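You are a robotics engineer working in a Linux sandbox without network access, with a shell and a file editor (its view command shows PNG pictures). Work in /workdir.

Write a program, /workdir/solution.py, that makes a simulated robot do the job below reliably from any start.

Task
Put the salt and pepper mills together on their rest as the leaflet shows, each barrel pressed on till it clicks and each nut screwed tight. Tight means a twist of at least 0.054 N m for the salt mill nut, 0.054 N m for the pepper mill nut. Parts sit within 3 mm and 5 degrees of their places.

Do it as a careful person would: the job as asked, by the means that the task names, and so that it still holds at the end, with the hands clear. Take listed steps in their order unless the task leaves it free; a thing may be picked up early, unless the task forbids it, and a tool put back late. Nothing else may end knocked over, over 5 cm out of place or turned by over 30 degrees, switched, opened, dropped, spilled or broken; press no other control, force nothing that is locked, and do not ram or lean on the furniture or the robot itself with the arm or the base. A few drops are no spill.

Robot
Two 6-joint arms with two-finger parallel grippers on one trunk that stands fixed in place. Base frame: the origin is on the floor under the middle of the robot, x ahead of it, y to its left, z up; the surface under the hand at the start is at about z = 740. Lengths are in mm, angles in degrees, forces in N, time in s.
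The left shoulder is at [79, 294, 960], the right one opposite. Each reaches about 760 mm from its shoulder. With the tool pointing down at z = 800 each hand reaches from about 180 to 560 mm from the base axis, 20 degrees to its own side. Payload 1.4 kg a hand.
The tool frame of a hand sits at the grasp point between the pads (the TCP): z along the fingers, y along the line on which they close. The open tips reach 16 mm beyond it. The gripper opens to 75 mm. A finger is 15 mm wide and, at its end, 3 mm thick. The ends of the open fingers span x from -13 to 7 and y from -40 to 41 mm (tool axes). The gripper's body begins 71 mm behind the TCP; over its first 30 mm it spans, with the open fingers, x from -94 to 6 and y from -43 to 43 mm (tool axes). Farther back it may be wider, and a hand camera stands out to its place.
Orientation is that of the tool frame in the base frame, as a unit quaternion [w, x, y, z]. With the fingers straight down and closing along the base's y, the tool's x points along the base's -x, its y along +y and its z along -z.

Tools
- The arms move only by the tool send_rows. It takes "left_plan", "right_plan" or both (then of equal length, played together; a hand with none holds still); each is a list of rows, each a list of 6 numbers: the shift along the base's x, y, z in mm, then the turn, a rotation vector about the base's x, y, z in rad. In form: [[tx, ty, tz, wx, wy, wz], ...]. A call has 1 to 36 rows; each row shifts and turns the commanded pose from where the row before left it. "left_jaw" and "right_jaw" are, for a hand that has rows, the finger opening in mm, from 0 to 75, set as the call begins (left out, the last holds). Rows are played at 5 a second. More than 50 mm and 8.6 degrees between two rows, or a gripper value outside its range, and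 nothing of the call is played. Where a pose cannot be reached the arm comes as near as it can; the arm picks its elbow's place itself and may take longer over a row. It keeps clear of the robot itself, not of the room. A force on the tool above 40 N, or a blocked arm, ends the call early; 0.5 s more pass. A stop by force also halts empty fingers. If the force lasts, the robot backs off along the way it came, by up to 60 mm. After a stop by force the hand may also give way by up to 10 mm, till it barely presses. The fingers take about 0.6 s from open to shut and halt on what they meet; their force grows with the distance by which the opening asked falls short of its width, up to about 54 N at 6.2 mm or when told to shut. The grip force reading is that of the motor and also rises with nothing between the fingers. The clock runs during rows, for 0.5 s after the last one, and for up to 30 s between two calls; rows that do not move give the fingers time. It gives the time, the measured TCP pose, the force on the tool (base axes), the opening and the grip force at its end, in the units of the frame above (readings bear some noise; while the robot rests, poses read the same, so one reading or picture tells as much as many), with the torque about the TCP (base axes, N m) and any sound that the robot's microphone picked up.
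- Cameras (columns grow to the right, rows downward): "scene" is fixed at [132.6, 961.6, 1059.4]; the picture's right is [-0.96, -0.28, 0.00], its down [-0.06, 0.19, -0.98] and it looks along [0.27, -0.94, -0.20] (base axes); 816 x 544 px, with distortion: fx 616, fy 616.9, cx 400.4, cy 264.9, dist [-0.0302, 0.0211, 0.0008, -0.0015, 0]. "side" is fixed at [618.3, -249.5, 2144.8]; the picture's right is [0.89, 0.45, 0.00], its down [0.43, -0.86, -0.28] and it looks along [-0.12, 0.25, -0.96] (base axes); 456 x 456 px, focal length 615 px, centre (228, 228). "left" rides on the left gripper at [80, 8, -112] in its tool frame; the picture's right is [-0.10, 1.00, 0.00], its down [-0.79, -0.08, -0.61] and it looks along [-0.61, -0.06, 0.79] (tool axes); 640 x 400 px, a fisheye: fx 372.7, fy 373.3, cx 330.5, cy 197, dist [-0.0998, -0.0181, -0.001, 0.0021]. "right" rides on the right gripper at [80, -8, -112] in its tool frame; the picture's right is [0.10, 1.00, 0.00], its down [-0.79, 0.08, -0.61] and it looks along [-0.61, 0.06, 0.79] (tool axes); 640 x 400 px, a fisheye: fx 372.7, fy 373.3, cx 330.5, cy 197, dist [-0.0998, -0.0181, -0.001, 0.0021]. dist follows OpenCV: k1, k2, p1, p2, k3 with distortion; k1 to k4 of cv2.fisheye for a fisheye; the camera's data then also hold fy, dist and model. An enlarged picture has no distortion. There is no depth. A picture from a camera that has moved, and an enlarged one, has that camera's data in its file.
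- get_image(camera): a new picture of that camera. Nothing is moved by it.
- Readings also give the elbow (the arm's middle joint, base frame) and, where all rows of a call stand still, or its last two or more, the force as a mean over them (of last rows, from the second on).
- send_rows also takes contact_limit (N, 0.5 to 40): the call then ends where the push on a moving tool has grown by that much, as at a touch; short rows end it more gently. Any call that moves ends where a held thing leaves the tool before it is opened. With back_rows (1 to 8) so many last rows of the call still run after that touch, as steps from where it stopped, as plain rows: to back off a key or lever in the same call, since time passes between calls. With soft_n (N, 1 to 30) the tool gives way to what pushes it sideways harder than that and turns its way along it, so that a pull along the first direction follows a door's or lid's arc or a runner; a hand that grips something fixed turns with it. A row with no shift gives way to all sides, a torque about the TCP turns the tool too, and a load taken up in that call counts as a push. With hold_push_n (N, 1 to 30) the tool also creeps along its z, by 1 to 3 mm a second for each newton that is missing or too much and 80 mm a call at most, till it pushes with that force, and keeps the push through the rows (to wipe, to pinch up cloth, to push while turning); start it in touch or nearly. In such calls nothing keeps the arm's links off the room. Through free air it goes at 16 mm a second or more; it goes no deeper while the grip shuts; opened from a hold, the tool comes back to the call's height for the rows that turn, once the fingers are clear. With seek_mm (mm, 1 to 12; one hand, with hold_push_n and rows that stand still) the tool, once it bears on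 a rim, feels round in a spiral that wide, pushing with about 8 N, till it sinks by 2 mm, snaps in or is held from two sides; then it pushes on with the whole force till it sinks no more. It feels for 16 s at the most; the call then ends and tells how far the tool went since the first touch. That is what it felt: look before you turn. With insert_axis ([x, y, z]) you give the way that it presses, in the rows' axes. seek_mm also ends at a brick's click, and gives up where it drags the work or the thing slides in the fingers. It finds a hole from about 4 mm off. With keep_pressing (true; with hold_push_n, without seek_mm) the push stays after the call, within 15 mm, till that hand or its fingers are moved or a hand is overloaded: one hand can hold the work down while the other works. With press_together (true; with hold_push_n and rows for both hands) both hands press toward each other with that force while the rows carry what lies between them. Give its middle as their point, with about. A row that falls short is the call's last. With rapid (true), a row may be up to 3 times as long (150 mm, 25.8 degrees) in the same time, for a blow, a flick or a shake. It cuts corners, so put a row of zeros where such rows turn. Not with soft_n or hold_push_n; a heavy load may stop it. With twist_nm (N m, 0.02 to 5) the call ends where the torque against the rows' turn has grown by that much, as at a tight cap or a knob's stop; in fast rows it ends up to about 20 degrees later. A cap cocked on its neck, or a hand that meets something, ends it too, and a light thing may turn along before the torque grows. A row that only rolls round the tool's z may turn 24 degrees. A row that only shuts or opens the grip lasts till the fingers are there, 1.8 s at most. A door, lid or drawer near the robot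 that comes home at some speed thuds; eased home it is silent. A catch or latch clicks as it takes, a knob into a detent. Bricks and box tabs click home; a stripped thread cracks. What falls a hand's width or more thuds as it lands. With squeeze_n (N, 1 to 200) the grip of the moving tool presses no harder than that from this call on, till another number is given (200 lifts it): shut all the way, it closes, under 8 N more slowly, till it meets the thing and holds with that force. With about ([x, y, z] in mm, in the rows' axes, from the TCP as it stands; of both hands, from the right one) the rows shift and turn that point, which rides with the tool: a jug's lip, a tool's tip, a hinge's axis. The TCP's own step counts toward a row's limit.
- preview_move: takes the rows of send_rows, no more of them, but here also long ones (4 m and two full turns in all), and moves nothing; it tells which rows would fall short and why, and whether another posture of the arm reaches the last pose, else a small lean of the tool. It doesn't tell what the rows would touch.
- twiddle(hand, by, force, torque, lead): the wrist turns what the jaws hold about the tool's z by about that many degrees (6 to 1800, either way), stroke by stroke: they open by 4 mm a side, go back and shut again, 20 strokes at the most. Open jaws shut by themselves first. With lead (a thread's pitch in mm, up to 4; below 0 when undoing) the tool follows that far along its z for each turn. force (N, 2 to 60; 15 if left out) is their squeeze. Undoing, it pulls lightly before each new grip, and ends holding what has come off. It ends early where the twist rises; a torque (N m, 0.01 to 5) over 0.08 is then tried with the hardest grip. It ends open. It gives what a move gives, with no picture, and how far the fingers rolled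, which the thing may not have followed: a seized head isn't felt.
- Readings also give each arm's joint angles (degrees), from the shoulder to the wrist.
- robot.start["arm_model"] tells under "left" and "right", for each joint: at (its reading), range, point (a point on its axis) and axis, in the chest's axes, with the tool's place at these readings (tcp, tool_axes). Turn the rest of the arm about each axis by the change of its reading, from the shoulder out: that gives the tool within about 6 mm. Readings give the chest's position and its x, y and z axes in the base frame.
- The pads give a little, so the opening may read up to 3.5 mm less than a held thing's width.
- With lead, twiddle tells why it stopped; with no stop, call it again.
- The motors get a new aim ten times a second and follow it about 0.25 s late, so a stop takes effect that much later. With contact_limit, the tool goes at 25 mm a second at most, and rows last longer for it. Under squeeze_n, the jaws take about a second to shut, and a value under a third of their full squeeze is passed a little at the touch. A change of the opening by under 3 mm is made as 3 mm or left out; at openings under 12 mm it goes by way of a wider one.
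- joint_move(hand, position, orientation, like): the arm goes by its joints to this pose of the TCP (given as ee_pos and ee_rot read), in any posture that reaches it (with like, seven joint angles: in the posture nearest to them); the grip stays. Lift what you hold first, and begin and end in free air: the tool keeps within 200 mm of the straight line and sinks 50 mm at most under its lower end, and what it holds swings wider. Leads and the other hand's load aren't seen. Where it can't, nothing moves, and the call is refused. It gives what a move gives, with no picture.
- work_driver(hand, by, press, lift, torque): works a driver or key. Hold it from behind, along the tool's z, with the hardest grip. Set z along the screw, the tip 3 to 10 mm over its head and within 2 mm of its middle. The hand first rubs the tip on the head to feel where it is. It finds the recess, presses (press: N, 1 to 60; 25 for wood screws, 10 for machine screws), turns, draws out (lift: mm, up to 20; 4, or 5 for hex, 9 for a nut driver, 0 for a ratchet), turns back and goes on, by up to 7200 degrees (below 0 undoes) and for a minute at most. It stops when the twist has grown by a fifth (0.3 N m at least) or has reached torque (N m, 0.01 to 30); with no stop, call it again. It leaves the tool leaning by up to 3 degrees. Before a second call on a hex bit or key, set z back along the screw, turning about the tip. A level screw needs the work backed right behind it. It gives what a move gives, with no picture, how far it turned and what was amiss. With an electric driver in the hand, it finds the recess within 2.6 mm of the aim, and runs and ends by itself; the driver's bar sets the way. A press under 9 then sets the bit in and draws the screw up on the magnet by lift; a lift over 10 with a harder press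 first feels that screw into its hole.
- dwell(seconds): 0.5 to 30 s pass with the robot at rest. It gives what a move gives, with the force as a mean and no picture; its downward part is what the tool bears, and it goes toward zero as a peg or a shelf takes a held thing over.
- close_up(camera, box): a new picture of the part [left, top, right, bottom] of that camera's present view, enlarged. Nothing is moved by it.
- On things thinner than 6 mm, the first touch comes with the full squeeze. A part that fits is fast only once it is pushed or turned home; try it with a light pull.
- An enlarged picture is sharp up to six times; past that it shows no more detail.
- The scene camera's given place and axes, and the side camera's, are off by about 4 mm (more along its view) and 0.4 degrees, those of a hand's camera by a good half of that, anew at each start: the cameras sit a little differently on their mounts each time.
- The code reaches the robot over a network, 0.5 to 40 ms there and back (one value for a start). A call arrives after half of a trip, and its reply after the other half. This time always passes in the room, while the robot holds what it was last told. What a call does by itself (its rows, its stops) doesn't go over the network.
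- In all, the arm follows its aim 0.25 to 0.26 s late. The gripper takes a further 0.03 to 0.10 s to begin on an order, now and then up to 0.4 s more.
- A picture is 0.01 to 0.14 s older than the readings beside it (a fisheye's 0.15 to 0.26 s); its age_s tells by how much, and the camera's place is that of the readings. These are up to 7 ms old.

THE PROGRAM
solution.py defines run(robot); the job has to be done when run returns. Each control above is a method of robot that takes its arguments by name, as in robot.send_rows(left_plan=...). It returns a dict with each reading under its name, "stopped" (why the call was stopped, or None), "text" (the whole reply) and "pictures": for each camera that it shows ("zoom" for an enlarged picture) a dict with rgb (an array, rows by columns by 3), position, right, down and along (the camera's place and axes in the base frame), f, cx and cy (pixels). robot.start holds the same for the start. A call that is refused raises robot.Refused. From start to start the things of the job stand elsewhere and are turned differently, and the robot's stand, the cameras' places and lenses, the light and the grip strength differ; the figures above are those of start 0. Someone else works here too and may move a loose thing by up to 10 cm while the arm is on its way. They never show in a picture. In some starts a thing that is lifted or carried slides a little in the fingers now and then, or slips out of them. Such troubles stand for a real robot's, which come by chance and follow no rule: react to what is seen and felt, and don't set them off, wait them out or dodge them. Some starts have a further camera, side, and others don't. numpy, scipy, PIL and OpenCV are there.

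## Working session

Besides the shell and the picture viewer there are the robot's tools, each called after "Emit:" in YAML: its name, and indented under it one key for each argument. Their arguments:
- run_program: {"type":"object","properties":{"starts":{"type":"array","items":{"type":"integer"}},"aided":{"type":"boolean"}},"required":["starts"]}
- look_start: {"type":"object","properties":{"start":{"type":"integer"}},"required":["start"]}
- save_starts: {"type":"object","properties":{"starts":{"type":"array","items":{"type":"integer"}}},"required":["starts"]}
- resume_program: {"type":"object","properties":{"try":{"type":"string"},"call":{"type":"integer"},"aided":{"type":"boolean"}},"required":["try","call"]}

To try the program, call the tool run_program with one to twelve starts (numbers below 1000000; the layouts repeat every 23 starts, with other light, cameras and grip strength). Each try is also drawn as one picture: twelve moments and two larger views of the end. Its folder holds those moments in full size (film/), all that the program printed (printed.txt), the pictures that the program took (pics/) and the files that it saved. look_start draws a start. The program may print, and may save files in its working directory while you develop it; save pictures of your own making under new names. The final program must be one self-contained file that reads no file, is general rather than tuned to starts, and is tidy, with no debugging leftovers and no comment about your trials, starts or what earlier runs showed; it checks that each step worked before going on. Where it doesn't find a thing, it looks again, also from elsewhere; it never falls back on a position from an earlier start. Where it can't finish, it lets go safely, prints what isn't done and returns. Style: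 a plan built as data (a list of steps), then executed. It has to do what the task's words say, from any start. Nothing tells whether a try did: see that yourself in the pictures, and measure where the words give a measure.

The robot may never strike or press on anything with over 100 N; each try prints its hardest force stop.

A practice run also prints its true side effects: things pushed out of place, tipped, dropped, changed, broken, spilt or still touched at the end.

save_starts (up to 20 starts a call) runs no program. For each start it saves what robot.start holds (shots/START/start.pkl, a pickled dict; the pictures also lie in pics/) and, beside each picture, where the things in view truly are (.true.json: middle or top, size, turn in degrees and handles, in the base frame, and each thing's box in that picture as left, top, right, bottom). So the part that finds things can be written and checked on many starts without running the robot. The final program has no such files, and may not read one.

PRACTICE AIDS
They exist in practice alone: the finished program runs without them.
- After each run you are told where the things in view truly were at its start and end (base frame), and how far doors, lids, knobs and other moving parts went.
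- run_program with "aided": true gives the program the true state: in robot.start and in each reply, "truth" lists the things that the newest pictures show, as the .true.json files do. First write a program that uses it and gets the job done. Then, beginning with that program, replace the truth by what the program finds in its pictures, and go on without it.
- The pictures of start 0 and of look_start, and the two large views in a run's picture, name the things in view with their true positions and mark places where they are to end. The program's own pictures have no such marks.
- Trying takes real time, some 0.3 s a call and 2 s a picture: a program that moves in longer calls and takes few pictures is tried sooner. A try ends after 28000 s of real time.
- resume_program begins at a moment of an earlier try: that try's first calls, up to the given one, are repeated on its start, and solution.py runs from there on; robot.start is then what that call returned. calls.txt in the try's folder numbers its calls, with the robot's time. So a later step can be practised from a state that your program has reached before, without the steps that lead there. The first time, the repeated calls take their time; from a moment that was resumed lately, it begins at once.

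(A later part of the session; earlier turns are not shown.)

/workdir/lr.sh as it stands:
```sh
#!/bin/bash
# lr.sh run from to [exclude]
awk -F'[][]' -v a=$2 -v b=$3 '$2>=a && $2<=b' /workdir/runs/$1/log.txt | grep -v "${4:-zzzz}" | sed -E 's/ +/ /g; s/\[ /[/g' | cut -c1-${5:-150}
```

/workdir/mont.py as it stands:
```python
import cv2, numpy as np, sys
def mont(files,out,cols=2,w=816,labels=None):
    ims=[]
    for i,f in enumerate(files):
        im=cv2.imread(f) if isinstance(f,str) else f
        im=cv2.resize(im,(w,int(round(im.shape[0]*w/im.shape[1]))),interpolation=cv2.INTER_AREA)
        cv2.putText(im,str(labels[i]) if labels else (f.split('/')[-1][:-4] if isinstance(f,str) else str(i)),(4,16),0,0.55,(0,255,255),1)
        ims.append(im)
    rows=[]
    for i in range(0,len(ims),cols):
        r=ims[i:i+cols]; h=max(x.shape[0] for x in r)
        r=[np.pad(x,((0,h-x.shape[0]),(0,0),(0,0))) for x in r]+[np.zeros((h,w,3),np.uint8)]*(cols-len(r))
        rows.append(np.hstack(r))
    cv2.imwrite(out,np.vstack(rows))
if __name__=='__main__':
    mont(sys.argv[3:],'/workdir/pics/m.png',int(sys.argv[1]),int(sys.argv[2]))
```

View /workdir/pics/m.png

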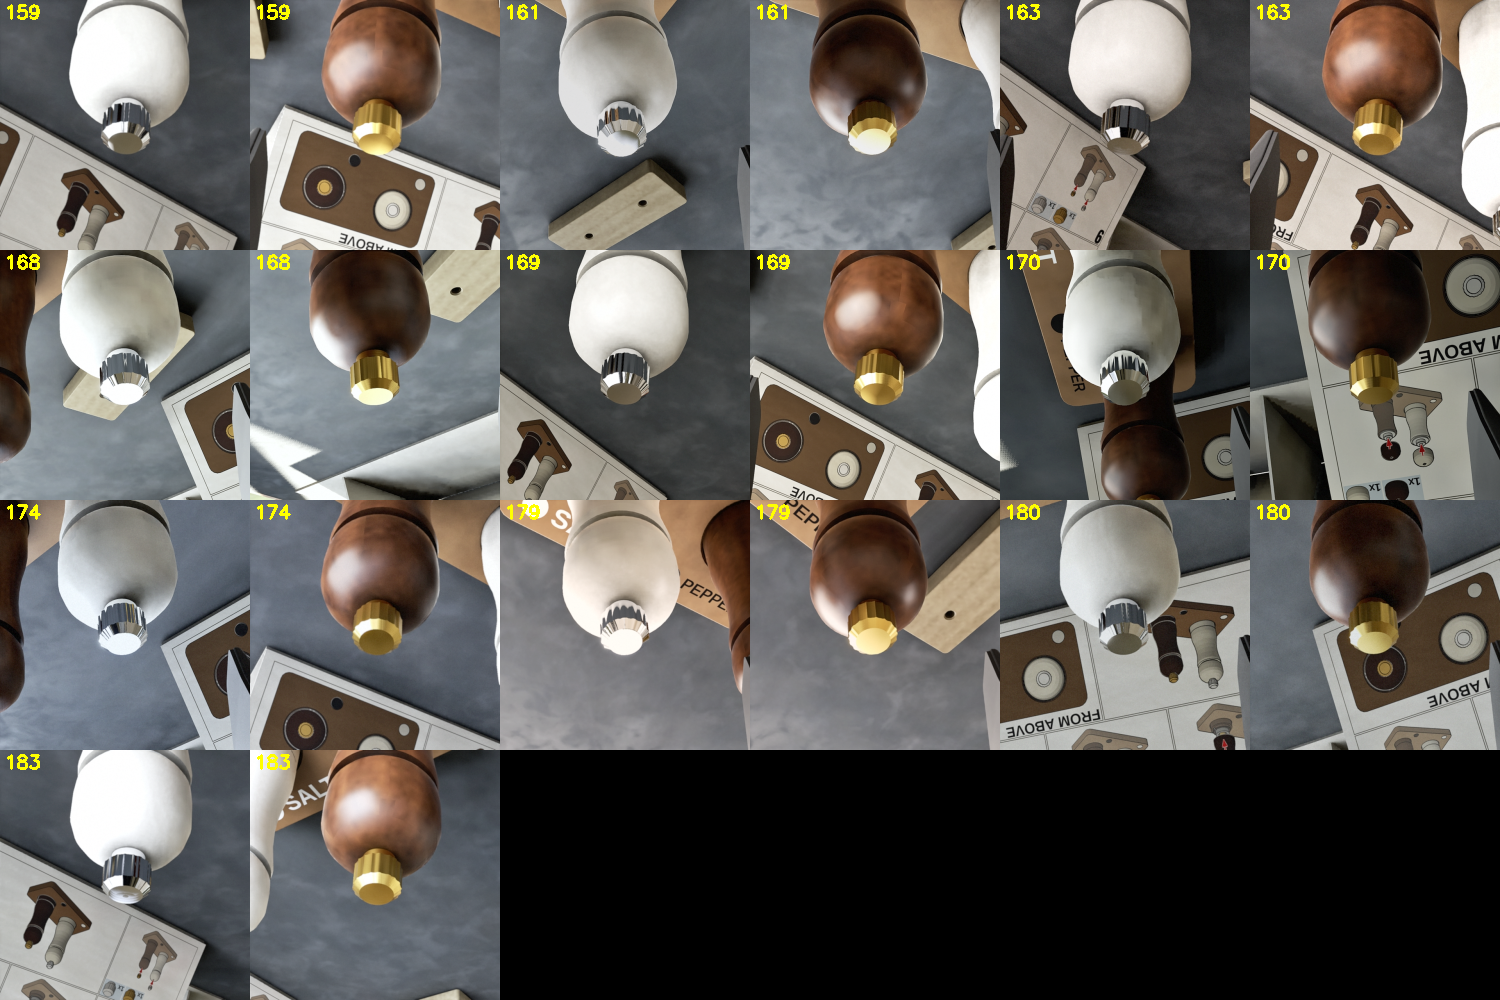

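View /workdir/runs/032_start168/film.png

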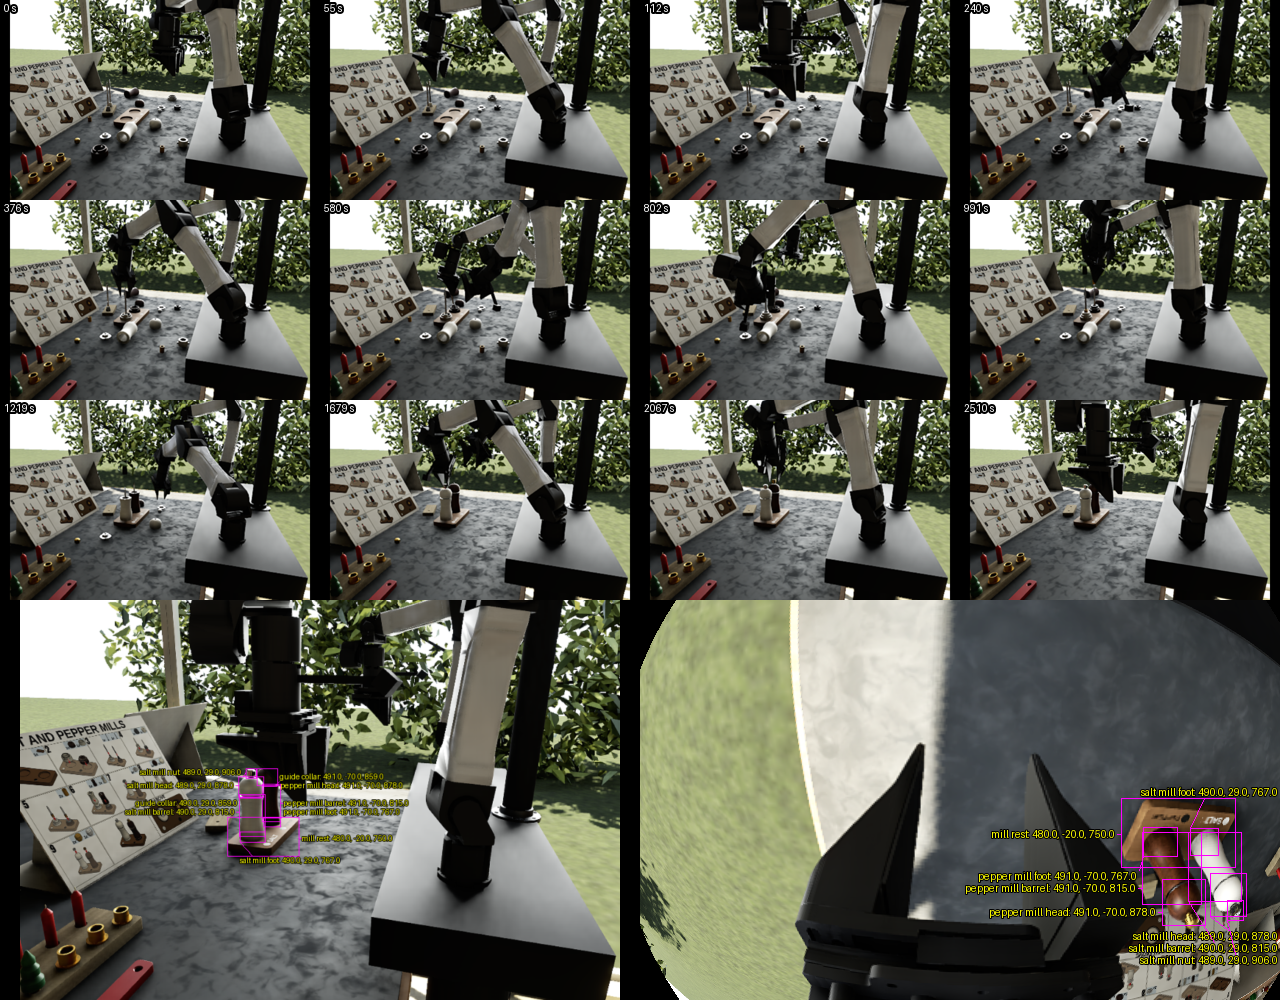

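```bash
cd /workdir; ./lr.sh 032_start168 300 400 'key|see rest' 170 | head -120
```

```text
[300] v141 r see rest 0.76 s4 n200 d[0.4 -0.7 -0.6 0.1 -0.1] 
[300] v141 r see shaft 0.55 s3 n393 d[0.1 0.2 0. 0.1 0.1] 
[302] v142 r see rest 0.73 s6 n256 d[-0.2 -0. 0.5 0.2 0.3] 
[302] v142 r see shaft 0.49 s6 n392 d[-0.1 0.2 0. -0.1 -0. ] 
[305] grip shaft 5.5 off [0.6 0.1 1. ] force [0.1 0. 0.3] pads on part [0. 0.1 70.8]
[308] v143 r see rest 0.74 s3 n175 d[-0. 1.1 0.1 0. -0.1] 
[308] v143 r see shaft 0.60 s7 n160 d[-0.1 0. 0. 0.4 0.2] 
[308] place 0.014644116804246148 True [490.1 -72.5 756.3]
[309] WATCH cost 1.3 dist 300 from vertical 69 own 37 apart 69
[312] v144 r see rest 0.84 s2 n154 d[0.5 -0.5 -0.4 -0. -0.1] 
[312] v145 l see rest 0.82 s0 n119 d[-0.6 0.8 -0.4 0.1 -0. ] 
[312] v146 r see shaft 0.59 s15 n197 d[-0. 0. 1.9 3.9 -5.9] MOVED
[312] v147 l see shaft 0.26 s14 n188 d[3.7 1.6 -9.7 -3. 4.3] MOVED
[312] v148 r see foot 0.67 s14 n436 d[-1. 0.1 0.5 0. 0.2] 
[312] key 99.0 now 100.0 peak 30 next 8 world 31.5
[312] v149 l see foot 0.69 s2 n397 d[-0.5 0.5 0.2 -0.1 -0.1] 
[312] key 99.0 now 100.0 peak 29 next 15 world 31.5
[312] line_up miss [-2.3 -1.3 6.2] turn [3.7 -5.2 0.4]
[315] v150 r see rest 0.86 s5 n162 d[0.1 0.1 -0.9 0.1 -0.2] 
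[315] v151 l see rest 0.78 s0 n139 d[-0.2 0.1 0.1 0. -0. ] 
[315] v152 r see shaft 0.57 s2 n204 d[-0.3 0.3 0.2 0.7 -0.4] 
[315] v153 l see shaft 0.22 s14 n209 d[2.7 1.2 -17.4 -2.7 4.3] MOVED
[315] v154 r see foot 0.73 s8 n439 d[-0.8 -0. 0.5 0. 0.2] 
[315] key 99.5 now 100.0 peak 37 next 12 world 32.0
[315] v155 l see foot 0.70 s1 n387 d[-0.3 0.2 0. -0. -0.1] 
[315] key 99.5 now 100.0 peak 28 next 14 world 32.0
[315] line_up miss [0.5 -0. 0.1] turn [0.7 -0.7 -0.2]
[316] lower 44.4 p0 miss [-0.9 -0.8 -0.7] F [1.7 0.6 -1. ]
[317] lower 39.4 p0 miss [0.8 0.3 2.5] F [0.3 0.3 -0.7]
[318] lower 34.4 p0 miss [0.3 -0.8 0.1] F [-4. -2.4 -1.3]
[319] lower 29.4 p0 miss [1.1 -0.2 1.3] F [0.5 -0.3 0.1]
[320] lower 24.4 p0 miss [-2. -1.3 -3.9] F [-0.6 0.2 -1.3]
[321] lower 24.4 p0 miss [-2.2 -0.6 -4. ] F [-0.7 -0.7 -1.9]
[322] lower 24.4 p0 miss [1.1 1. -4.4] F [1.2 1.2 -0.7]
[323] lower 18.5 p0 miss [0.9 0.7 -0.7] F [2.2 0.4 1.7]
[324] lower 16.0 p0 miss [0.8 0.9 1.5] F [-0.9 0.1 2.2]
[325] lower 13.5 p0 miss [0.8 0.9 3.7] F [0.9 0.2 1.8]
[326] lower 13.7 p1 miss [0.5 0.8 3.4] F [0.1 -0.1 3. ]
[327] lower 13.6 p2 miss [0.5 0.7 3.3] F [0.6 -0.3 3.2]
[328] lower 13.5 p3 miss [0.7 0.8 3.6] F [2.2 2.1 4.3]
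[329] wiggle 17.1 -> 17.5 [1.1 0.7 2.5]
[330] wiggle 17.1 -> 17.6 [3.5 1.3 3.5]
[331] wiggle 17.1 -> 17.6 [2.2 1.7 2.7]
[331] TROUBLE the shaft is held up 18 mm above its seat
[336] v156 r see rest 0.81 s5 n160 d[0.4 0.1 0.2 -0.3 -0.1] 
[336] v156 r see shaft 0.68 s5 n239 d[-0.1 0.3 -0.4 0. 0.8] 
[336] place 0.0074395381981999225 True [490.1 -72.5 756.2]
[338] WATCH cost 1.6 dist 350 from vertical 69 own 30 apart 80
[341] v157 r see rest 0.87 s6 n185 d[0.2 0.1 -0.9 0.1 -0.1] 
[341] v158 l see rest 0.80 s2 n140 d[0.5 1.3 -0. 0.2 0.3] 
[341] v159 r see shaft 0.58 s0 n198 d[-0.2 -0. 0.2 0. -0.1] 
[341] v160 l see shaft 0.29 s15 n202 d[0.9 0.7 -13.1 -2.6 5.8] MOVED
[341] v161 r see foot 0.72 s5 n433 d[-0.7 -0.1 0.6 -0. 0.3] 
[341] key 100.0 now 100.0 peak 37 next 11 world 32.5
[341] v162 l see foot 0.67 s9 n376 d[-0.5 0.2 0.2 -0.1 -0.3] 
[341] key 99.5 now 99.5 peak 26 next 15 world 32.0
[341] line_up miss [-3.1 -1. 0.5] turn [-0.2 0.7 -0.1]
[344] v163 r see rest 0.81 s12 n177 d[-0.5 -0.7 -0.9 -0.1 0.1] 
[344] v164 l see rest 0.75 s3 n140 d[0.4 -0.2 -0.1 -0.1 -0. ] 
[344] v165 r see shaft 0.57 s1 n203 d[-0.1 0. 0.2 0.1 -0.2] 
[344] v166 l see shaft 0.33 s16 n178 d[2.1 1.4 -3.9 -2.7 5.2] MOVED
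[344] v167 r see foot 0.73 s5 n436 d[-0.4 0.2 0. 0.1 0.2] 
[344] key 100.0 now 100.0 peak 38 next 11 world 32.5
[344] v168 l see foot 0.69 s3 n378 d[-0.4 0.8 0.4 -0.1 -0.1] 
[344] key 100.0 now 99.5 peak 26 next 14 world 32.5
[344] line_up miss [-1. 0.4 -1.6] turn [0.1 0.2 -0.1]
[345] lower 41.9 p0 miss [-0.9 0.7 0.5] F [3.1 0. -1. ]
[346] lower 36.9 p0 miss [1.2 -0.6 2.1] F [1. 0.1 -0.3]
[347] lower 31.9 p0 miss [0. -0.9 1.9] F [-3.9 -2.2 -1.6]
[348] lower 26.9 p0 miss [0.6 -0.2 4.2] F [-4.1 -2.6 -1. ]
[349] lower 21.9 p0 miss [1.6 0.1 4.5] F [-0.6 -0.8 -0.5]
[350] lower 16.9 p0 miss [1.6 0.3 5.5] F [2.1 0.4 -0.3]
[351] lower 11.9 p0 miss [-1.6 -0.1 2.9] F [-3. -1.7 -0.6]
[352] lower 11.9 p0 miss [-1.6 0.1 3.1] F [-0.3 -0.7 -1.6]
[353] lower 11.9 p0 miss [-0.9 0.4 2.8] F [-0.6 -1. -1. ]
[354] lower 9.4 p0 miss [-0. 0.7 3.3] F [1.7 0.8 -2.2]
[355] lower 6.9 p0 miss [0.1 1. 3.6] F [2.3 1.8 -0.9]
[356] lower 4.4 p0 miss [0.6 1.1 5.1] F [2.3 1.4 0.7]
[357] lower 6.0 p1 miss [-0.2 0.8 1.3] F [0.6 0.6 0.6]
[358] lower 3.5 p0 miss [0.1 0.8 3.7] F [-3. -1.7 0.5]
[359] lower 3.7 p1 miss [0.1 1. 3.2] F [0.4 1.1 1.9]
[360] lower 3.4 p2 miss [0.4 0.7 3.6] F [0.5 0.2 3.4]
[361] lower 3.5 p3 miss [-0.1 0.4 3.1] F [-1.2 -1. 1.4]
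[362] wiggle 6.6 -> 7.3 [1.8 0.6 2.2]
[363] wiggle 6.6 -> 7.1 [2.8 0.7 2. ]
[364] wiggle 6.6 -> 7.3 [4. 2.1 2. ]
[364] TROUBLE the shaft is held up 7 mm above its seat
[370] v169 r see rest 0.75 s3 n154 d[-0.5 -0.1 0.8 -0.1 0. ] 
[370] v169 r see shaft 0.62 s1 n202 d[-0.1 0. -0. 0. 0.3] 
[370] place 0.007532783614211978 True [490.1 -72.5 756.2]
[372] WATCH cost 2.8 dist 300 from vertical 77 own 30 apart 68
[375] v170 r see rest 0.83 s8 n191 d[0.1 -0.1 0.7 -0. 0.3] 
[375] v171 l see rest 0.80 s5 n136 d[-1.3 1.4 -0.4 0.3 0.2] 
[375] v172 r see shaft 0.56 s1 n205 d[-0.1 -0. 0.2 0. -0.1] 
[375] v173 l see shaft 0.34 s17 n221 d[-1.1 -0.8 -16.4 -4.3 6.9] MOVED
[375] v174 r see foot 0.72 s1 n424 d[0.1 0.9 0.1 0. 0.2] MOVED
[375] key 100.0 now 100.0 peak 37 next 11 world 32.5
[375] v175 l see foot 0.71 s11 n311 d[0.3 -0.8 -0.5 0.2 -0.4] 
[375] key 100.0 now 100.0 peak 24 next 9 world 32.5
[375] line_up miss [-3.6 -2.2 -0.2] turn [-0.5 0.9 -0.2]
[378] v176 r see rest 0.82 s3 n180 d[-0.1 -0.2 0.3 -0. 0.2] 
[378] v177 l see rest 0.75 s1 n152 d[-0.1 0. 0.2 0.1 0. ] 
[378] v178 r see shaft 0.51 s0 n170 d[-0.1 0. 0.1 0.1 -0.1] 
[378] v179 l see shaft 0.20 s6 n219 d[6.5 1.8 -15.2 -0.1 -1.2] MOVED
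[378] v180 r see foot 0.73 s2 n431 d[0.2 0.2 -0.1 0.1 0.1] 
[378] key 100.0 now 100.0 peak 37 next 11 world 32.5
[378] v181 l see foot 0.71 s2 n316 d[0.5 -0.5 -0.2 0. -0.2] 
[378] key 100.0 now 100.0 peak 22 next 8 world 32.5
[378] line_up miss [-1.4 -0.6 -2.7] turn [-0.1 0.3 -0.3]
[379] lower 40.7 p0 miss [0.6 0.3 2.1] F [1.8 0.8 -0.4]
[380] lower 35.7 p0 miss [-0.2 0.2 2.4] F [1.5 1.6 0.4]
[381] lower 30.7 p0 miss [1.5 0.5 4.3] F [3.1 1.5 -0.6]
[382] lower 25.7 p0 miss [1. 0.3 4.4] F [0.1 -1.2 -0.6]
[383] lower 20.7 p0 miss [0.6 -0.1 5.7] F [0.8 0.5 -1.5]
[384] lower 15.7 p0 miss [1. 0.1 5.9] F [0.4 -0.5 -0.2]
[385] lower 10.7 p0 miss [-2.1 -0.4 4.6] F [1.2 0.7 -0.7]
[386] lower 10.7 p0 miss [-2.3 -0.6 3.4] F [-0.8 0.6 -0.1]
[387] lower 10.7 p0 miss [-0.3 0.9 2. ] F [3.9 1.3 -0.4]
[388] lower 8.2 p0 miss [-0.9 1.3 3.4] F [-0.3 0.3 -1.1]
[389] lower 5.7 p0 miss [0.3 0.9 4.6] F [0. 0.4 -1.2]
```

```bash
cd /workdir; ./lr.sh 032_start180 780 830 'key|see rest' 170 | head -50; echo; ./lr.sh 032_start170 360 395 'key|see rest' 200 | head -40
```

```text
[783] v258 l see head 0.49 s2 n125 d[7.9 -0.9 0.4 -0.2 -0.2] MOVED
[783] key 18.5 now 18.5 peak 4 next 1 world 19.5
[783] PLAN head at [652.1 99.3 758.2] left pitch 48 bearing 280 pick 9.9 total 10.6
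[787] v259 l see head 0.46 s4 n140 d[0.7 -0.9 0.2 -0.4 -0.6] 
[787] key 13.5 now 13.0 peak 4 next 1 world 14.8
[790] v260 l see head 0.50 s3 n132 d[-3.3 1. -0.7 -0.1 -0.1] MOVED
[790] key 17.0 now 19.0 peak 3 next 1 world 16.9
[793] grip head 50.8 off [4.5 -2.1 1.9] REGRIP force [-2.1 0.1 -0. ] pads on part [-2.6 0.4 9.4]
[795] PLAN head at [649. 100. 758.] left pitch 48 bearing 280 pick 11.0 total 11.7
[800] v261 l see head 0.48 s2 n135 d[6.5 -3.7 0.6 -0.4 -0.3] MOVED
[800] key 13.0 now 6.5 peak 3 next 1 world 13.0
[800] PLAN head at [655.1 96.6 758.1] left pitch 54 bearing 280 pick 12.8 total 13.7
[803] v262 l see head 0.46 s1 n134 d[3. 0.8 -0.1 0.2 -0.1] MOVED
[803] key 16.5 now 17.0 peak 3 next 1 world 21.9
[803] TROUBLE a pose is beyond the reach of the left arm
[804] PLAN head at [658.1 97.3 758. ] left pitch 48 bearing 280 pick 14.8 total 15.4
[807] v263 l see head 0.48 s5 n131 d[-0.9 -1.5 0.2 -0.4 -0.2] 
[807] key 16.5 now 88.5 peak 3 next 2 world 22.7
[810] v264 l see head 0.44 s2 n132 d[-8.3 1.8 -0.5 0.1 0. ] MOVED
[810] key 14.0 now 13.0 peak 3 next 1 world 20.9
[814] grip head 50.8 off [5.5 -3.6 0.7] REGRIP force [0.7 0. 0.5] pads on part [-4.6 1.3 9.5]
[816] PLAN head at [649.3 98.9 757.9] left pitch 54 bearing 270 pick 14.6 total 15.5
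[821] v265 l see head 0.49 s1 n131 d[4.1 -0.5 0.3 0.3 0.2] MOVED
[821] key 11.0 now 10.0 peak 4 next 1 world 18.9
[821] TROUBLE a pose is beyond the reach of the left arm
[822] PLAN head at [653.4 98.2 758. ] left pitch 48 bearing 280 pick 21.9 total 22.5
[826] v266 l see head 0.49 s9 n140 d[-1.6 -1.1 -0.1 -0.4 -0.1] 
[826] key 86.5 now 86.5 peak 3 next 1 world 97.4
[829] v267 l see head 0.51 s1 n131 d[-4.2 1.6 0.2 0.4 0. ] MOVED
[829] key 13.5 now 14.0 peak 3 next 1 world 23.9

[360] lower 5.2 p0 miss [-0.1 -0.5 -2.7] F [1. -0.1 -0.5]
[361] lower 1.0 p0 miss [0.2 -0.6 0.5] F [0.8 -0.2 1.5]
[362] lower -1.5 p0 miss [0.2 -0.6 2.8] F [0.4 0.2 2.2]
[363] lower -4.0 p0 miss [0.5 -0.7 5.2] F [1.2 0.5 3.6]
[364] lower -2.3 p1 miss [0.5 -0.7 3.6] F [1.5 0.9 2.9]
[365] lower -2.3 p2 miss [0.2 -0.8 3.3] F [0.9 0.2 3.2]
[366] lower -2.4 p3 miss [-0. -0.6 3.4] F [0.8 0.8 3.2]
[366] met 0.9755742303809711
[371] v140 r see rest 0.82 s3 n148 d[-0.2 -0.8 0. -0. -0.1] 
[371] v141 l see rest 0.82 s2 n193 d[-0.1 0.2 -0.7 0. -0.1] 
[371] v142 r see shaft 0.82 s9 n138 d[1.3 0.5 0.1 -0. 0. ] 
[371] v143 l see shaft 0.63 s2 n367 d[0.3 0.2 0. -0.1 -0.4] 
[371] SEATED pepper shaft [1.2 0.3 0.7] tilt 0.1 TRUE 
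[371] ===== 8 fit the salt mill's ring clock 532 real 624 cpu 73
[371] PLAN ring at [410.2 202.9 751. ] left pitch 54 bearing 340 pick 3.9 total 6.4
[374] !! send_rows None left hand out of reach, approached as far as the arm can: row 4 (row 4: joint 4 at its end (1 is at the shoulder); short by 4.0 mm and 2.0 degrees)
[375] TROUBLE a pose was out of the reach of the left arm
[376] PLAN ring at [410.2 202.9 751. ] left pitch 54 bearing 320 pick 4.5 total 7.7
[378] v144 l see ring 0.80 s5 n167 d[-0.1 -1.2 -1. 0.2 -0.1] 
[378] key 78.5 now 78.5 peak 35 next 15 world 78.4
[380] v145 l see ring 0.79 s1 n155 d[0.1 -0.2 -0.1 0.3 -0.1] 
[380] key 78.5 now 78.5 peak 36 next 16 world 78.4
[384] grip ring 32.8 off [-0.6 -1.5 1.1] force [-0. 0.4 0.1] pads on part [1.9 -0.3 20.3]
[387] v146 l see ring 0.76 s1 n92 d[-0.5 -0.2 0.2 0.4 0.4] 
[387] key 78.5 now 78.5 peak 38 next 27 world 78.4
[387] place 3.8045248222837547 True [513.4 150.7 773.1]
[389] v147 l see ring 0.67 s1 n106 d[-0.1 0.1 0.1 -0.2 -0.3] 
[389] key 78.5 now 79.0 peak 26 next 16 world -10.0
[389] v147 l see shaft 0.73 s10 n130 d[-0.8 0.6 -2.5 0.1 0.1] 
[389] line_up miss [-2.9 -0.9 5.9] turn [-0.1 0.1 0.2]
[391] v148 l see ring 0.70 s0 n106 d[-0. 0. 0. -0.1 -0.2] 
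[391] key 78.5 now 79.0 peak 26 next 14 world -10.1
[391] v148 l see shaft 0.75 s2 n138 d[0.5 -0.5 -0.6 0. -0.1] 
[391] line_up miss [-1.1 -0.8 0.8] turn [-0.2 -0.1 0.2]
[392] WATCH cost 0.1 dist 300 from vertical 61 own 77 apart 95
[395] v149 l see rest 0.74 s1 n189 d[0.3 -0.2 0.3 0.1 0. ] 
[395] v150 r see rest 0.67 s1 n165 d[1.2 0.7 0.7 0.2 0. ] 
[395] v151 l see ring 0.69 s0 n107 d[-0.1 0. 0. -0.2 -0.1] 
[395] key 78.5 now 79.0 peak 28 next 14 world -10.0
[395] v152 r see ring 0.78 s3 n91 d[-0.1 -1.1 0.4 0.2 -0. ] 
```

```bash
cd /workdir; ./lr.sh 032_start180 760 900 'key|see rest' 170 | sed -n '1,8p;34,90p'; python3 mont.py 4 400 runs/032_start168/v/{146,147,153,160}.jpg runs/032_start180/v/{258,260,262,264}.jpg
```

```text
[760] lower 14.1 p0 miss [-0.1 0.4 2. ] F [-1.2 0.8 -0.8]
[762] v252 l see collar 0.65 s0 n193 d[-0.1 0.1 0.1 -0.1 -0. ] 
[762] v253 r see collar 0.62 s4 n157 d[0.9 -1.4 0.4 -0.1 -0.3] 
[762] v254 l see barrel 0.66 s3 n227 d[0.7 -0.2 -0.1 -0.2 -0.4] 
[762] v255 r see barrel 0.81 s2 n185 d[-0. 0.5 0.1 0.1 -0.2] 
[762] line_up miss [-0.1 -1. 0.1] turn [-0.2 -0.4 0. ]
[763] lower 11.3 p0 miss [-0.7 -0.2 0.9] F [-0.2 0.3 -0.3]
[764] lower 8.8 p0 miss [-0.6 0.3 0.8] F [-1.5 -0.1 -0.1]
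[800] key 13.0 now 6.5 peak 3 next 1 world 13.0
[800] PLAN head at [655.1 96.6 758.1] left pitch 54 bearing 280 pick 12.8 total 13.7
[803] v262 l see head 0.46 s1 n134 d[3. 0.8 -0.1 0.2 -0.1] MOVED
[803] key 16.5 now 17.0 peak 3 next 1 world 21.9
[803] TROUBLE a pose is beyond the reach of the left arm
[804] PLAN head at [658.1 97.3 758. ] left pitch 48 bearing 280 pick 14.8 total 15.4
[807] v263 l see head 0.48 s5 n131 d[-0.9 -1.5 0.2 -0.4 -0.2] 
[807] key 16.5 now 88.5 peak 3 next 2 world 22.7
[810] v264 l see head 0.44 s2 n132 d[-8.3 1.8 -0.5 0.1 0. ] MOVED
[810] key 14.0 now 13.0 peak 3 next 1 world 20.9
[814] grip head 50.8 off [5.5 -3.6 0.7] REGRIP force [0.7 0. 0.5] pads on part [-4.6 1.3 9.5]
[816] PLAN head at [649.3 98.9 757.9] left pitch 54 bearing 270 pick 14.6 total 15.5
[821] v265 l see head 0.49 s1 n131 d[4.1 -0.5 0.3 0.3 0.2] MOVED
[821] key 11.0 now 10.0 peak 4 next 1 world 18.9
[821] TROUBLE a pose is beyond the reach of the left arm
[822] PLAN head at [653.4 98.2 758. ] left pitch 48 bearing 280 pick 21.9 total 22.5
[826] v266 l see head 0.49 s9 n140 d[-1.6 -1.1 -0.1 -0.4 -0.1] 
[826] key 86.5 now 86.5 peak 3 next 1 world 97.4
[829] v267 l see head 0.51 s1 n131 d[-4.2 1.6 0.2 0.4 0. ] MOVED
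[829] key 13.5 now 14.0 peak 3 next 1 world 23.9
[837] grip head 50.8 off [3. -1.1 1.3] force [-1. 0.1 0.1] pads on part [-2.2 3.1 13.3]
[841] v268 l see head 0.59 s5 n101 d[-0.9 1.6 -0.1 -0.7 -0.5] 
[841] key 14.0 now 59.0 peak 4 next 2 world 24.4
[841] place 0.605961098869578 True [541.7 200.6 864.9]
[843] WATCH cost 2.0 dist 300 from vertical 77 own 71 apart 92
[846] v269 l see head 0.60 s1 n101 d[-0.3 0.2 -0. 0.3 0. ] 
[846] key 59.0 now 59.0 peak 4 next 2 world 125.4
[846] v270 r see head 0.70 s2 n92 d[-0.4 -0.8 -1.7 0.1 0.7] 
[846] key 59.0 now 17.0 peak 1 next 1 world 124.2
[846] v271 l see shaft 0.62 s3 n120 d[-1.4 -1.4 -0.7 -0.3 0.2] 
[846] v272 r see shaft 0.54 s13 n117 d[4.3 4.6 -1.6 0.1 -1. ] 
[846] line_up miss [-6. -1.3 3.1] turn [1.1 1.1 42.9]
[850] v273 l see head 0.58 s0 n97 d[-0.1 -0. 0. -0.2 0.1] 
[850] key 61.5 now 61.5 peak 4 next 2 world 83.0
[850] v274 r see head 0.69 s5 n99 d[-0.1 0.4 0.3 0.9 0.2] 
[850] key 61.5 now 69.0 peak 2 next 1 world 82.8
[850] v275 l see shaft 0.63 s4 n117 d[2.2 -0.2 -0.9 -0.1 -0.5] 
[850] v276 r see shaft 0.52 s1 n116 d[0.8 0. 0. 0.1 -0.4] 
[850] line_up miss [1.3 -2.5 -0.5] turn [0.1 -0. -87.7]
[856] v277 l see head 0.61 s1 n96 d[-0.1 -0.2 0.1 0. -0.3] 
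[856] key 61.5 now 61.5 peak 4 next 2 world 170.5
[856] v278 r see head 0.79 s3 n78 d[0.4 -0.8 1. -0.1 0.1] 
[856] key 61.5 now 0.0 peak 0 next 0 world 169.7
[856] v279 l see shaft 0.64 s6 n122 d[1. -1.9 -0. -0.3 -0.2] 
[856] v280 r see shaft 0.51 s5 n118 d[1.2 -2. 0.5 0.1 -0.4] 
[856] line_up miss [1.1 8.5 -1.2] turn [-0.4 0.8 -0.5]
[858] lower 61.5 p0 miss [-0.4 1.3 1.3] F [1.6 -0.4 0.2]
[859] lower 56.5 p0 miss [-0.1 0.9 2.1] F [1.4 -1. 0.8]
[860] lower 51.5 p0 miss [0.1 0.6 1.9] F [2.3 -1. 0.2]
[861] lower 46.5 p0 miss [0. -0.2 2.4] F [-0.3 0.9 0.3]
[862] lower 44.0 p0 miss [-0.7 -0.6 -3. ] F [0.8 -0.7 0.7]
[863] lower 39.6 p0 miss [0.2 -0.9 -0.2] F [2.1 0. 0.4]
[864] lower 37.1 p0 miss [-0.2 -0.8 1. ] F [-1.6 -0.1 -0.9]
[865] lower 34.6 p0 miss [0.1 -0.6 1.4] F [-0.4 -0.8 -0.5]
[866] lower 32.1 p0 miss [1.1 -1. 3.6] F [0.3 -0.1 -0.4]
[867] lower 32.2 p1 miss [-1.9 -0.9 -3. ] F [-0.6 -1.1 -0.7]
[868] lower 27.7 p0 miss [0.1 -1.9 -2. ] F [-1.8 0.8 -0.9]
```

View /workdir/pics/m.png

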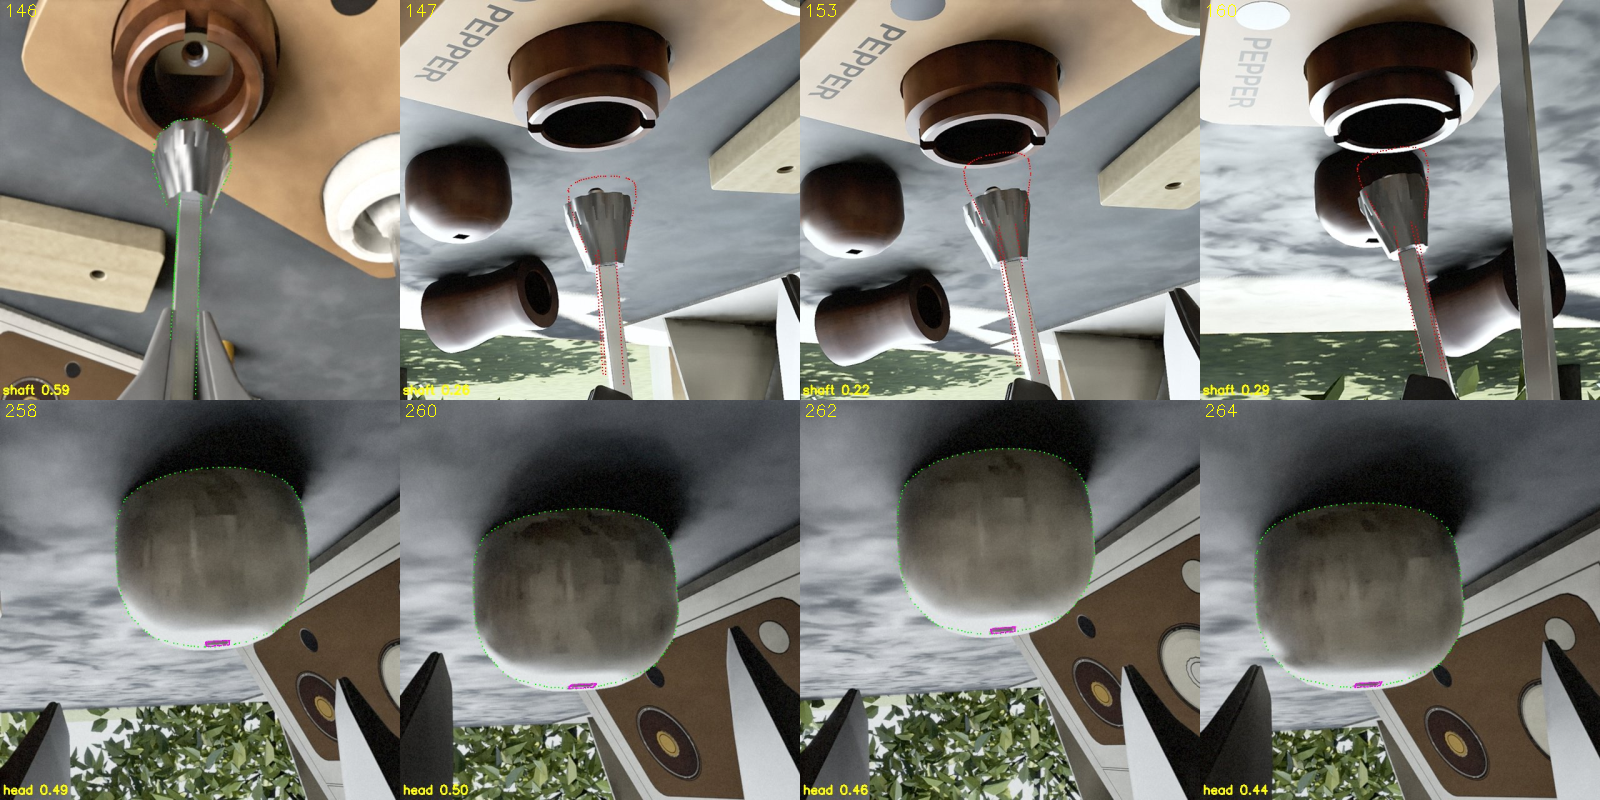

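```bash
cd /workdir; sed -n 116,235p m/c_vision.py; sed -n 195,226p m/b_shapes.py; for d in runs/03[012]_start*; do echo -n "${d##*runs/}: "; awk '/grip shaft/{h=1} /SEATED|grip [a-rt-z]|grip sl/{h=0} h&&/see shaft/{ if($6<0.4) printf "%s%s:%s ", $2,$3,$6}' $d/log.txt; echo; done
```

```text
def best_apart(places, scores, gap, count):
    """Indices of the best scores whose places keep at least the gap between them."""
    chosen, free = [], np.ones(len(scores), bool)
    while free.any() and len(chosen) < count:
        chosen.append(np.where(free, scores, -np.inf).argmax())
        free &= np.abs(places - places[chosen[-1]]).max(1) > gap
    return chosen


def search(view, T, root, edges):
    """Likely poses within a Gaussian prior about T; the columns of root are its axes."""
    seen = moved_edges(T, edges)
    motion = normal_motion(view, T, edges, unit(np.cross(seen.tangents, seen.points))) @ root
    _, spread, axes = np.linalg.svd(motion / np.sqrt(len(motion)), full_matrices=False)
    spread, basis = np.maximum(spread, 1e-3), root @ axes.T
    level = 1
    while level < 5 and np.prod(2 * np.floor(3.5 * spread / 2 ** level) + 1) > 4000:
        level += 1
    places, reach = np.zeros((1, 6)), 3.5 * spread
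    for level in range(level, 0, -1):
        steps = np.minimum(np.floor(reach / 2 ** level), 20)
        places = (places[:, None] + grid(*(np.arange(-n, n + 1) * 2 ** level for n in steps))).reshape(-1, 6)
        odds = ((places / spread) ** 2).sum(1)
        places, odds = places[odds < 20], odds[odds < 20]
        agreement, pixels = view.agreement(moved_edges(twisted(T, places / spread @ basis.T), thinned(edges, 100)), level)
        scores = (agreement * view.holds(pixels)).mean(1) - 0.008 * odds
        places = places[best_apart(places, scores, 1.5 * 2 ** level, 5 if level > 1 else 3)]
        reach = np.minimum(3.5 * spread, 2 ** (level - 1))
    return twisted(T, places / spread @ basis.T)


def refine(view, T, prior, root, edges_at):
    """Gauss-Newton on the edges from the pose T, held to the Gaussian prior."""
    for step, reach in enumerate((4, 4, 3, 2.5, 2, 2)):
        if step in (0, 3):
            edges = edges_at(T)
        if len(edges.points) < 12:
            return None
        weight, offset, plane = view.match(moved_edges(T, edges), reach)
        motion = normal_motion(view, T, edges, plane)
        backing = weight / (1 + (offset / 1.2) ** 4)
        weight = weight / (1 + (2.5 * offset / reach) ** 2) ** 2 / 0.7 ** 2
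        information = motion.T @ (motion * weight[:, None])
        off = to_twist(inverse(prior) @ T)
        pull = motion.T @ (weight * offset) + information @ off
        sigmas = np.linalg.solve(root.T @ information @ root + np.eye(6), root.T @ pull)
        T = prior @ from_twist(root @ sigmas)
    return Fit(T, backing.mean(), edges.points, backing, sigmas @ sigmas, information, pull)


def fit(view, prior, covariance, edges_at):
    """The best pose of a thing in camera axes, given a prior and its visible edges for any pose."""
    values, vectors = np.linalg.eigh(covariance)
    root = vectors * np.sqrt(np.maximum(values, 1e-12))
    edges = edges_at(prior)
    if len(edges.points) < 12:
        return None
    fits = [refine(view, T, prior, root, edges_at) for T in search(view, prior, root, edges)]
    return max(filter(None, fits), key=lambda found: found.support - 0.008 * found.surprise, default=None)


class Template:
    """A shape's edges from every direction, to try many poses at once."""

    def __init__(self, shape):
        self.shape = shape
        angles = np.arange(0, 181, 5) * DEG if shape.round else [0.0]
        views = [thinned(shape.edges(shape.centre + 400 * np.array([np.sin(a), 0, np.cos(a)])), 120) for a in angles]
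        self.edges = Edges(*(np.array(field, np.float32) for field in zip(*views)))

    def scores(self, view, open_view, poses, level, every):
        """The mean agreement for each pose in camera axes; what the picture cannot show counts a little."""
        which = np.zeros(len(poses), int)
        if self.shape.round:
            eye = unit(inverse(poses)[:, :3, 3] - self.shape.centre)
            which = np.round(np.arccos(eye[:, 2]) / (5 * DEG)).astype(int)
            poses = poses @ spin(2, np.arctan2(eye[:, 1], eye[:, 0]))
        edges = Edges(*(field[:, every // 2::every][which] for field in self.edges))
        agreement, pixels = view.agreement(moved_edges(poses.astype(np.float32), edges), level)
        cells = np.clip(pixels / 8, 0, np.array(open_view.shape[::-1]) - 1).astype(int)
        return np.where(view.holds(pixels) & open_view[cells[..., 1], cells[..., 0]], agreement, 0.15).mean(1)


def detect(view, camera, open_view, template, resting, spots, floor, count):
    """The best (score, pose) for a shape that lies on the table as resting says.

    spots(step) gives the places to try and floor(places) their heights; open_view marks the 8 px cells that show the table.
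    """
    shape, from_base = template.shape, inverse(camera)
    size = np.ptp(shape.corners, axis=0)
    period = shape.period if not shape.round else 2 * np.pi * (abs(resting[2, 2]) < 0.999)
    anywhere = spots(20)
    if not len(anywhere):
        return []
    pixels_a_mm = view.f / np.percentile(carry(from_base, np.c_[anywhere, np.full(len(anywhere), TABLE)])[:, 2], 30)
    level = int(np.clip(np.log2(pixels_a_mm * np.sort(size)[1] / 6), 1, 4))
    step = 1.2 * 2 ** level / pixels_a_mm
    turns = max(1, round(period * size.max() / 2.5 / step))
    turn_step = period / turns
    places = spots(step)
    places = np.c_[np.repeat(places, turns, 0), np.tile(np.arange(turns) * turn_step, len(places))]

    def poses(at):
        return shift(at[:, 0], at[:, 1], floor(at)) @ spin(2, at[:, 2]) @ resting

    def rate(at, level, every):
        return np.concatenate([template.scores(view, open_view, from_base @ poses(part), level, every)
                               for part in np.array_split(at, len(at) // 8000 + 1)])

    if not len(places):
        return []
    places = places[np.argsort(-rate(places, level, 6))[:1500]]
    places = places[best_apart(places / [step, step, turn_step + 1e-9], rate(places, level, 2), 1.5, 6 * count)]
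    around = grid([-1, 0, 1], [-1, 0, 1], [-1, 0, 1] if period else [0])
    for _ in range(level + 1):
        step, turn_step, level = step / 2, turn_step / 2, max(level - 1, 1)
        trials = places[:, None] + around * [step, step, turn_step]
        scores = rate(trials.reshape(-1, 3), level, 1).reshape(len(places), -1)
        places, scores = trials[np.arange(len(places)), scores.argmax(1)], scores.max(1)
    return [(scores[i], poses(places)[i]) for i in best_apart(places[:, :2], scores, size.min() / 2, count)]
class Shaft(Lathe):
    """The shaft: turned at both ends, with a square bar between them."""

    def edges(self, eye, key=None):
        edges = super().edges(eye)
        if key is None:
            return edges
        z = edges.points[:, 2]
        return join_edges([pick_edges(edges, (z < BAR_BOTTOM - 0.1) | (z > BAR_TOP + 0.1)), self.key_edges(eye, key)])


def slot_edges(shape, eye):
    """The walls of a slot in the foot's spigot, and the side of the bridge below it."""
    parts = [polyline([(BRIDGE, -10, BRIDGE_TOP), (BRIDGE, 10, BRIDGE_TOP)], 1.0)]
    for y in (-SLOT / 2, SLOT / 2):
        parts.append(polyline([(18, y, 28), (21.3, y, 28)], 0.4))
        if eye[1] * y < y * y:
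            parts.append(polyline([(17, y, 20), (22.3, y, 20)], 0.8))
        for x in (17, 22.3):
            if eye[1] * y < y * y or (eye[0] > x) == (x > 20):
                parts.append(polyline([(x, y, 20), (x, y, 27)], 0.8))
    edges = join_edges(parts)
    return pick_edges(edges, ~shape.hides(eye, edges.points + 6 * unit(eye - edges.points)))


def lug_edges(shape, eye):
    """The edges of a lug, but for those that cannot be told from the ring's outline."""
    edges = box_edges((16.9, -LUG / 2, LUG_BOTTOM), (LUG_OUT, LUG / 2, LUG_TOP), eye, 0.5)
    off_axis = np.abs(np.cross(unit((edges.points - eye) * [1, 1, 0]), edges.points)[:, 2])
    return pick_edges(edges, ~shape.hides(eye, edges.points) & (np.abs(off_axis - shape.radius) > 1.4))


030_start115: v112l:0.09 v113l:0.09 
030_start117: 
030_start118: 
030_start119: 
030_start120: 
030_start122: 
030_start123: 
030_start124: 
030_start128: 
030_start133: 
030_start134: 
030_start137: 
031_start139: 
031_start144: 
031_start148: 
031_start149: v120l:0.17 
031_start150: 
031_start152: 
031_start153: 
031_start154: 
031_start155: 
031_start158: 
032_start159: v105r:0.36 
032_start161: 
032_start163: 
032_start168: v140l:0.21 v147l:0.26 v153l:0.22 v160l:0.29 v166l:0.33 v173l:0.34 v179l:0.20 v186l:0.23 v205l:0.23 
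032_start169: 
032_start170: 
032_start174: 
032_start179: 
032_start180: v103l:0.11 
032_start183: 
```

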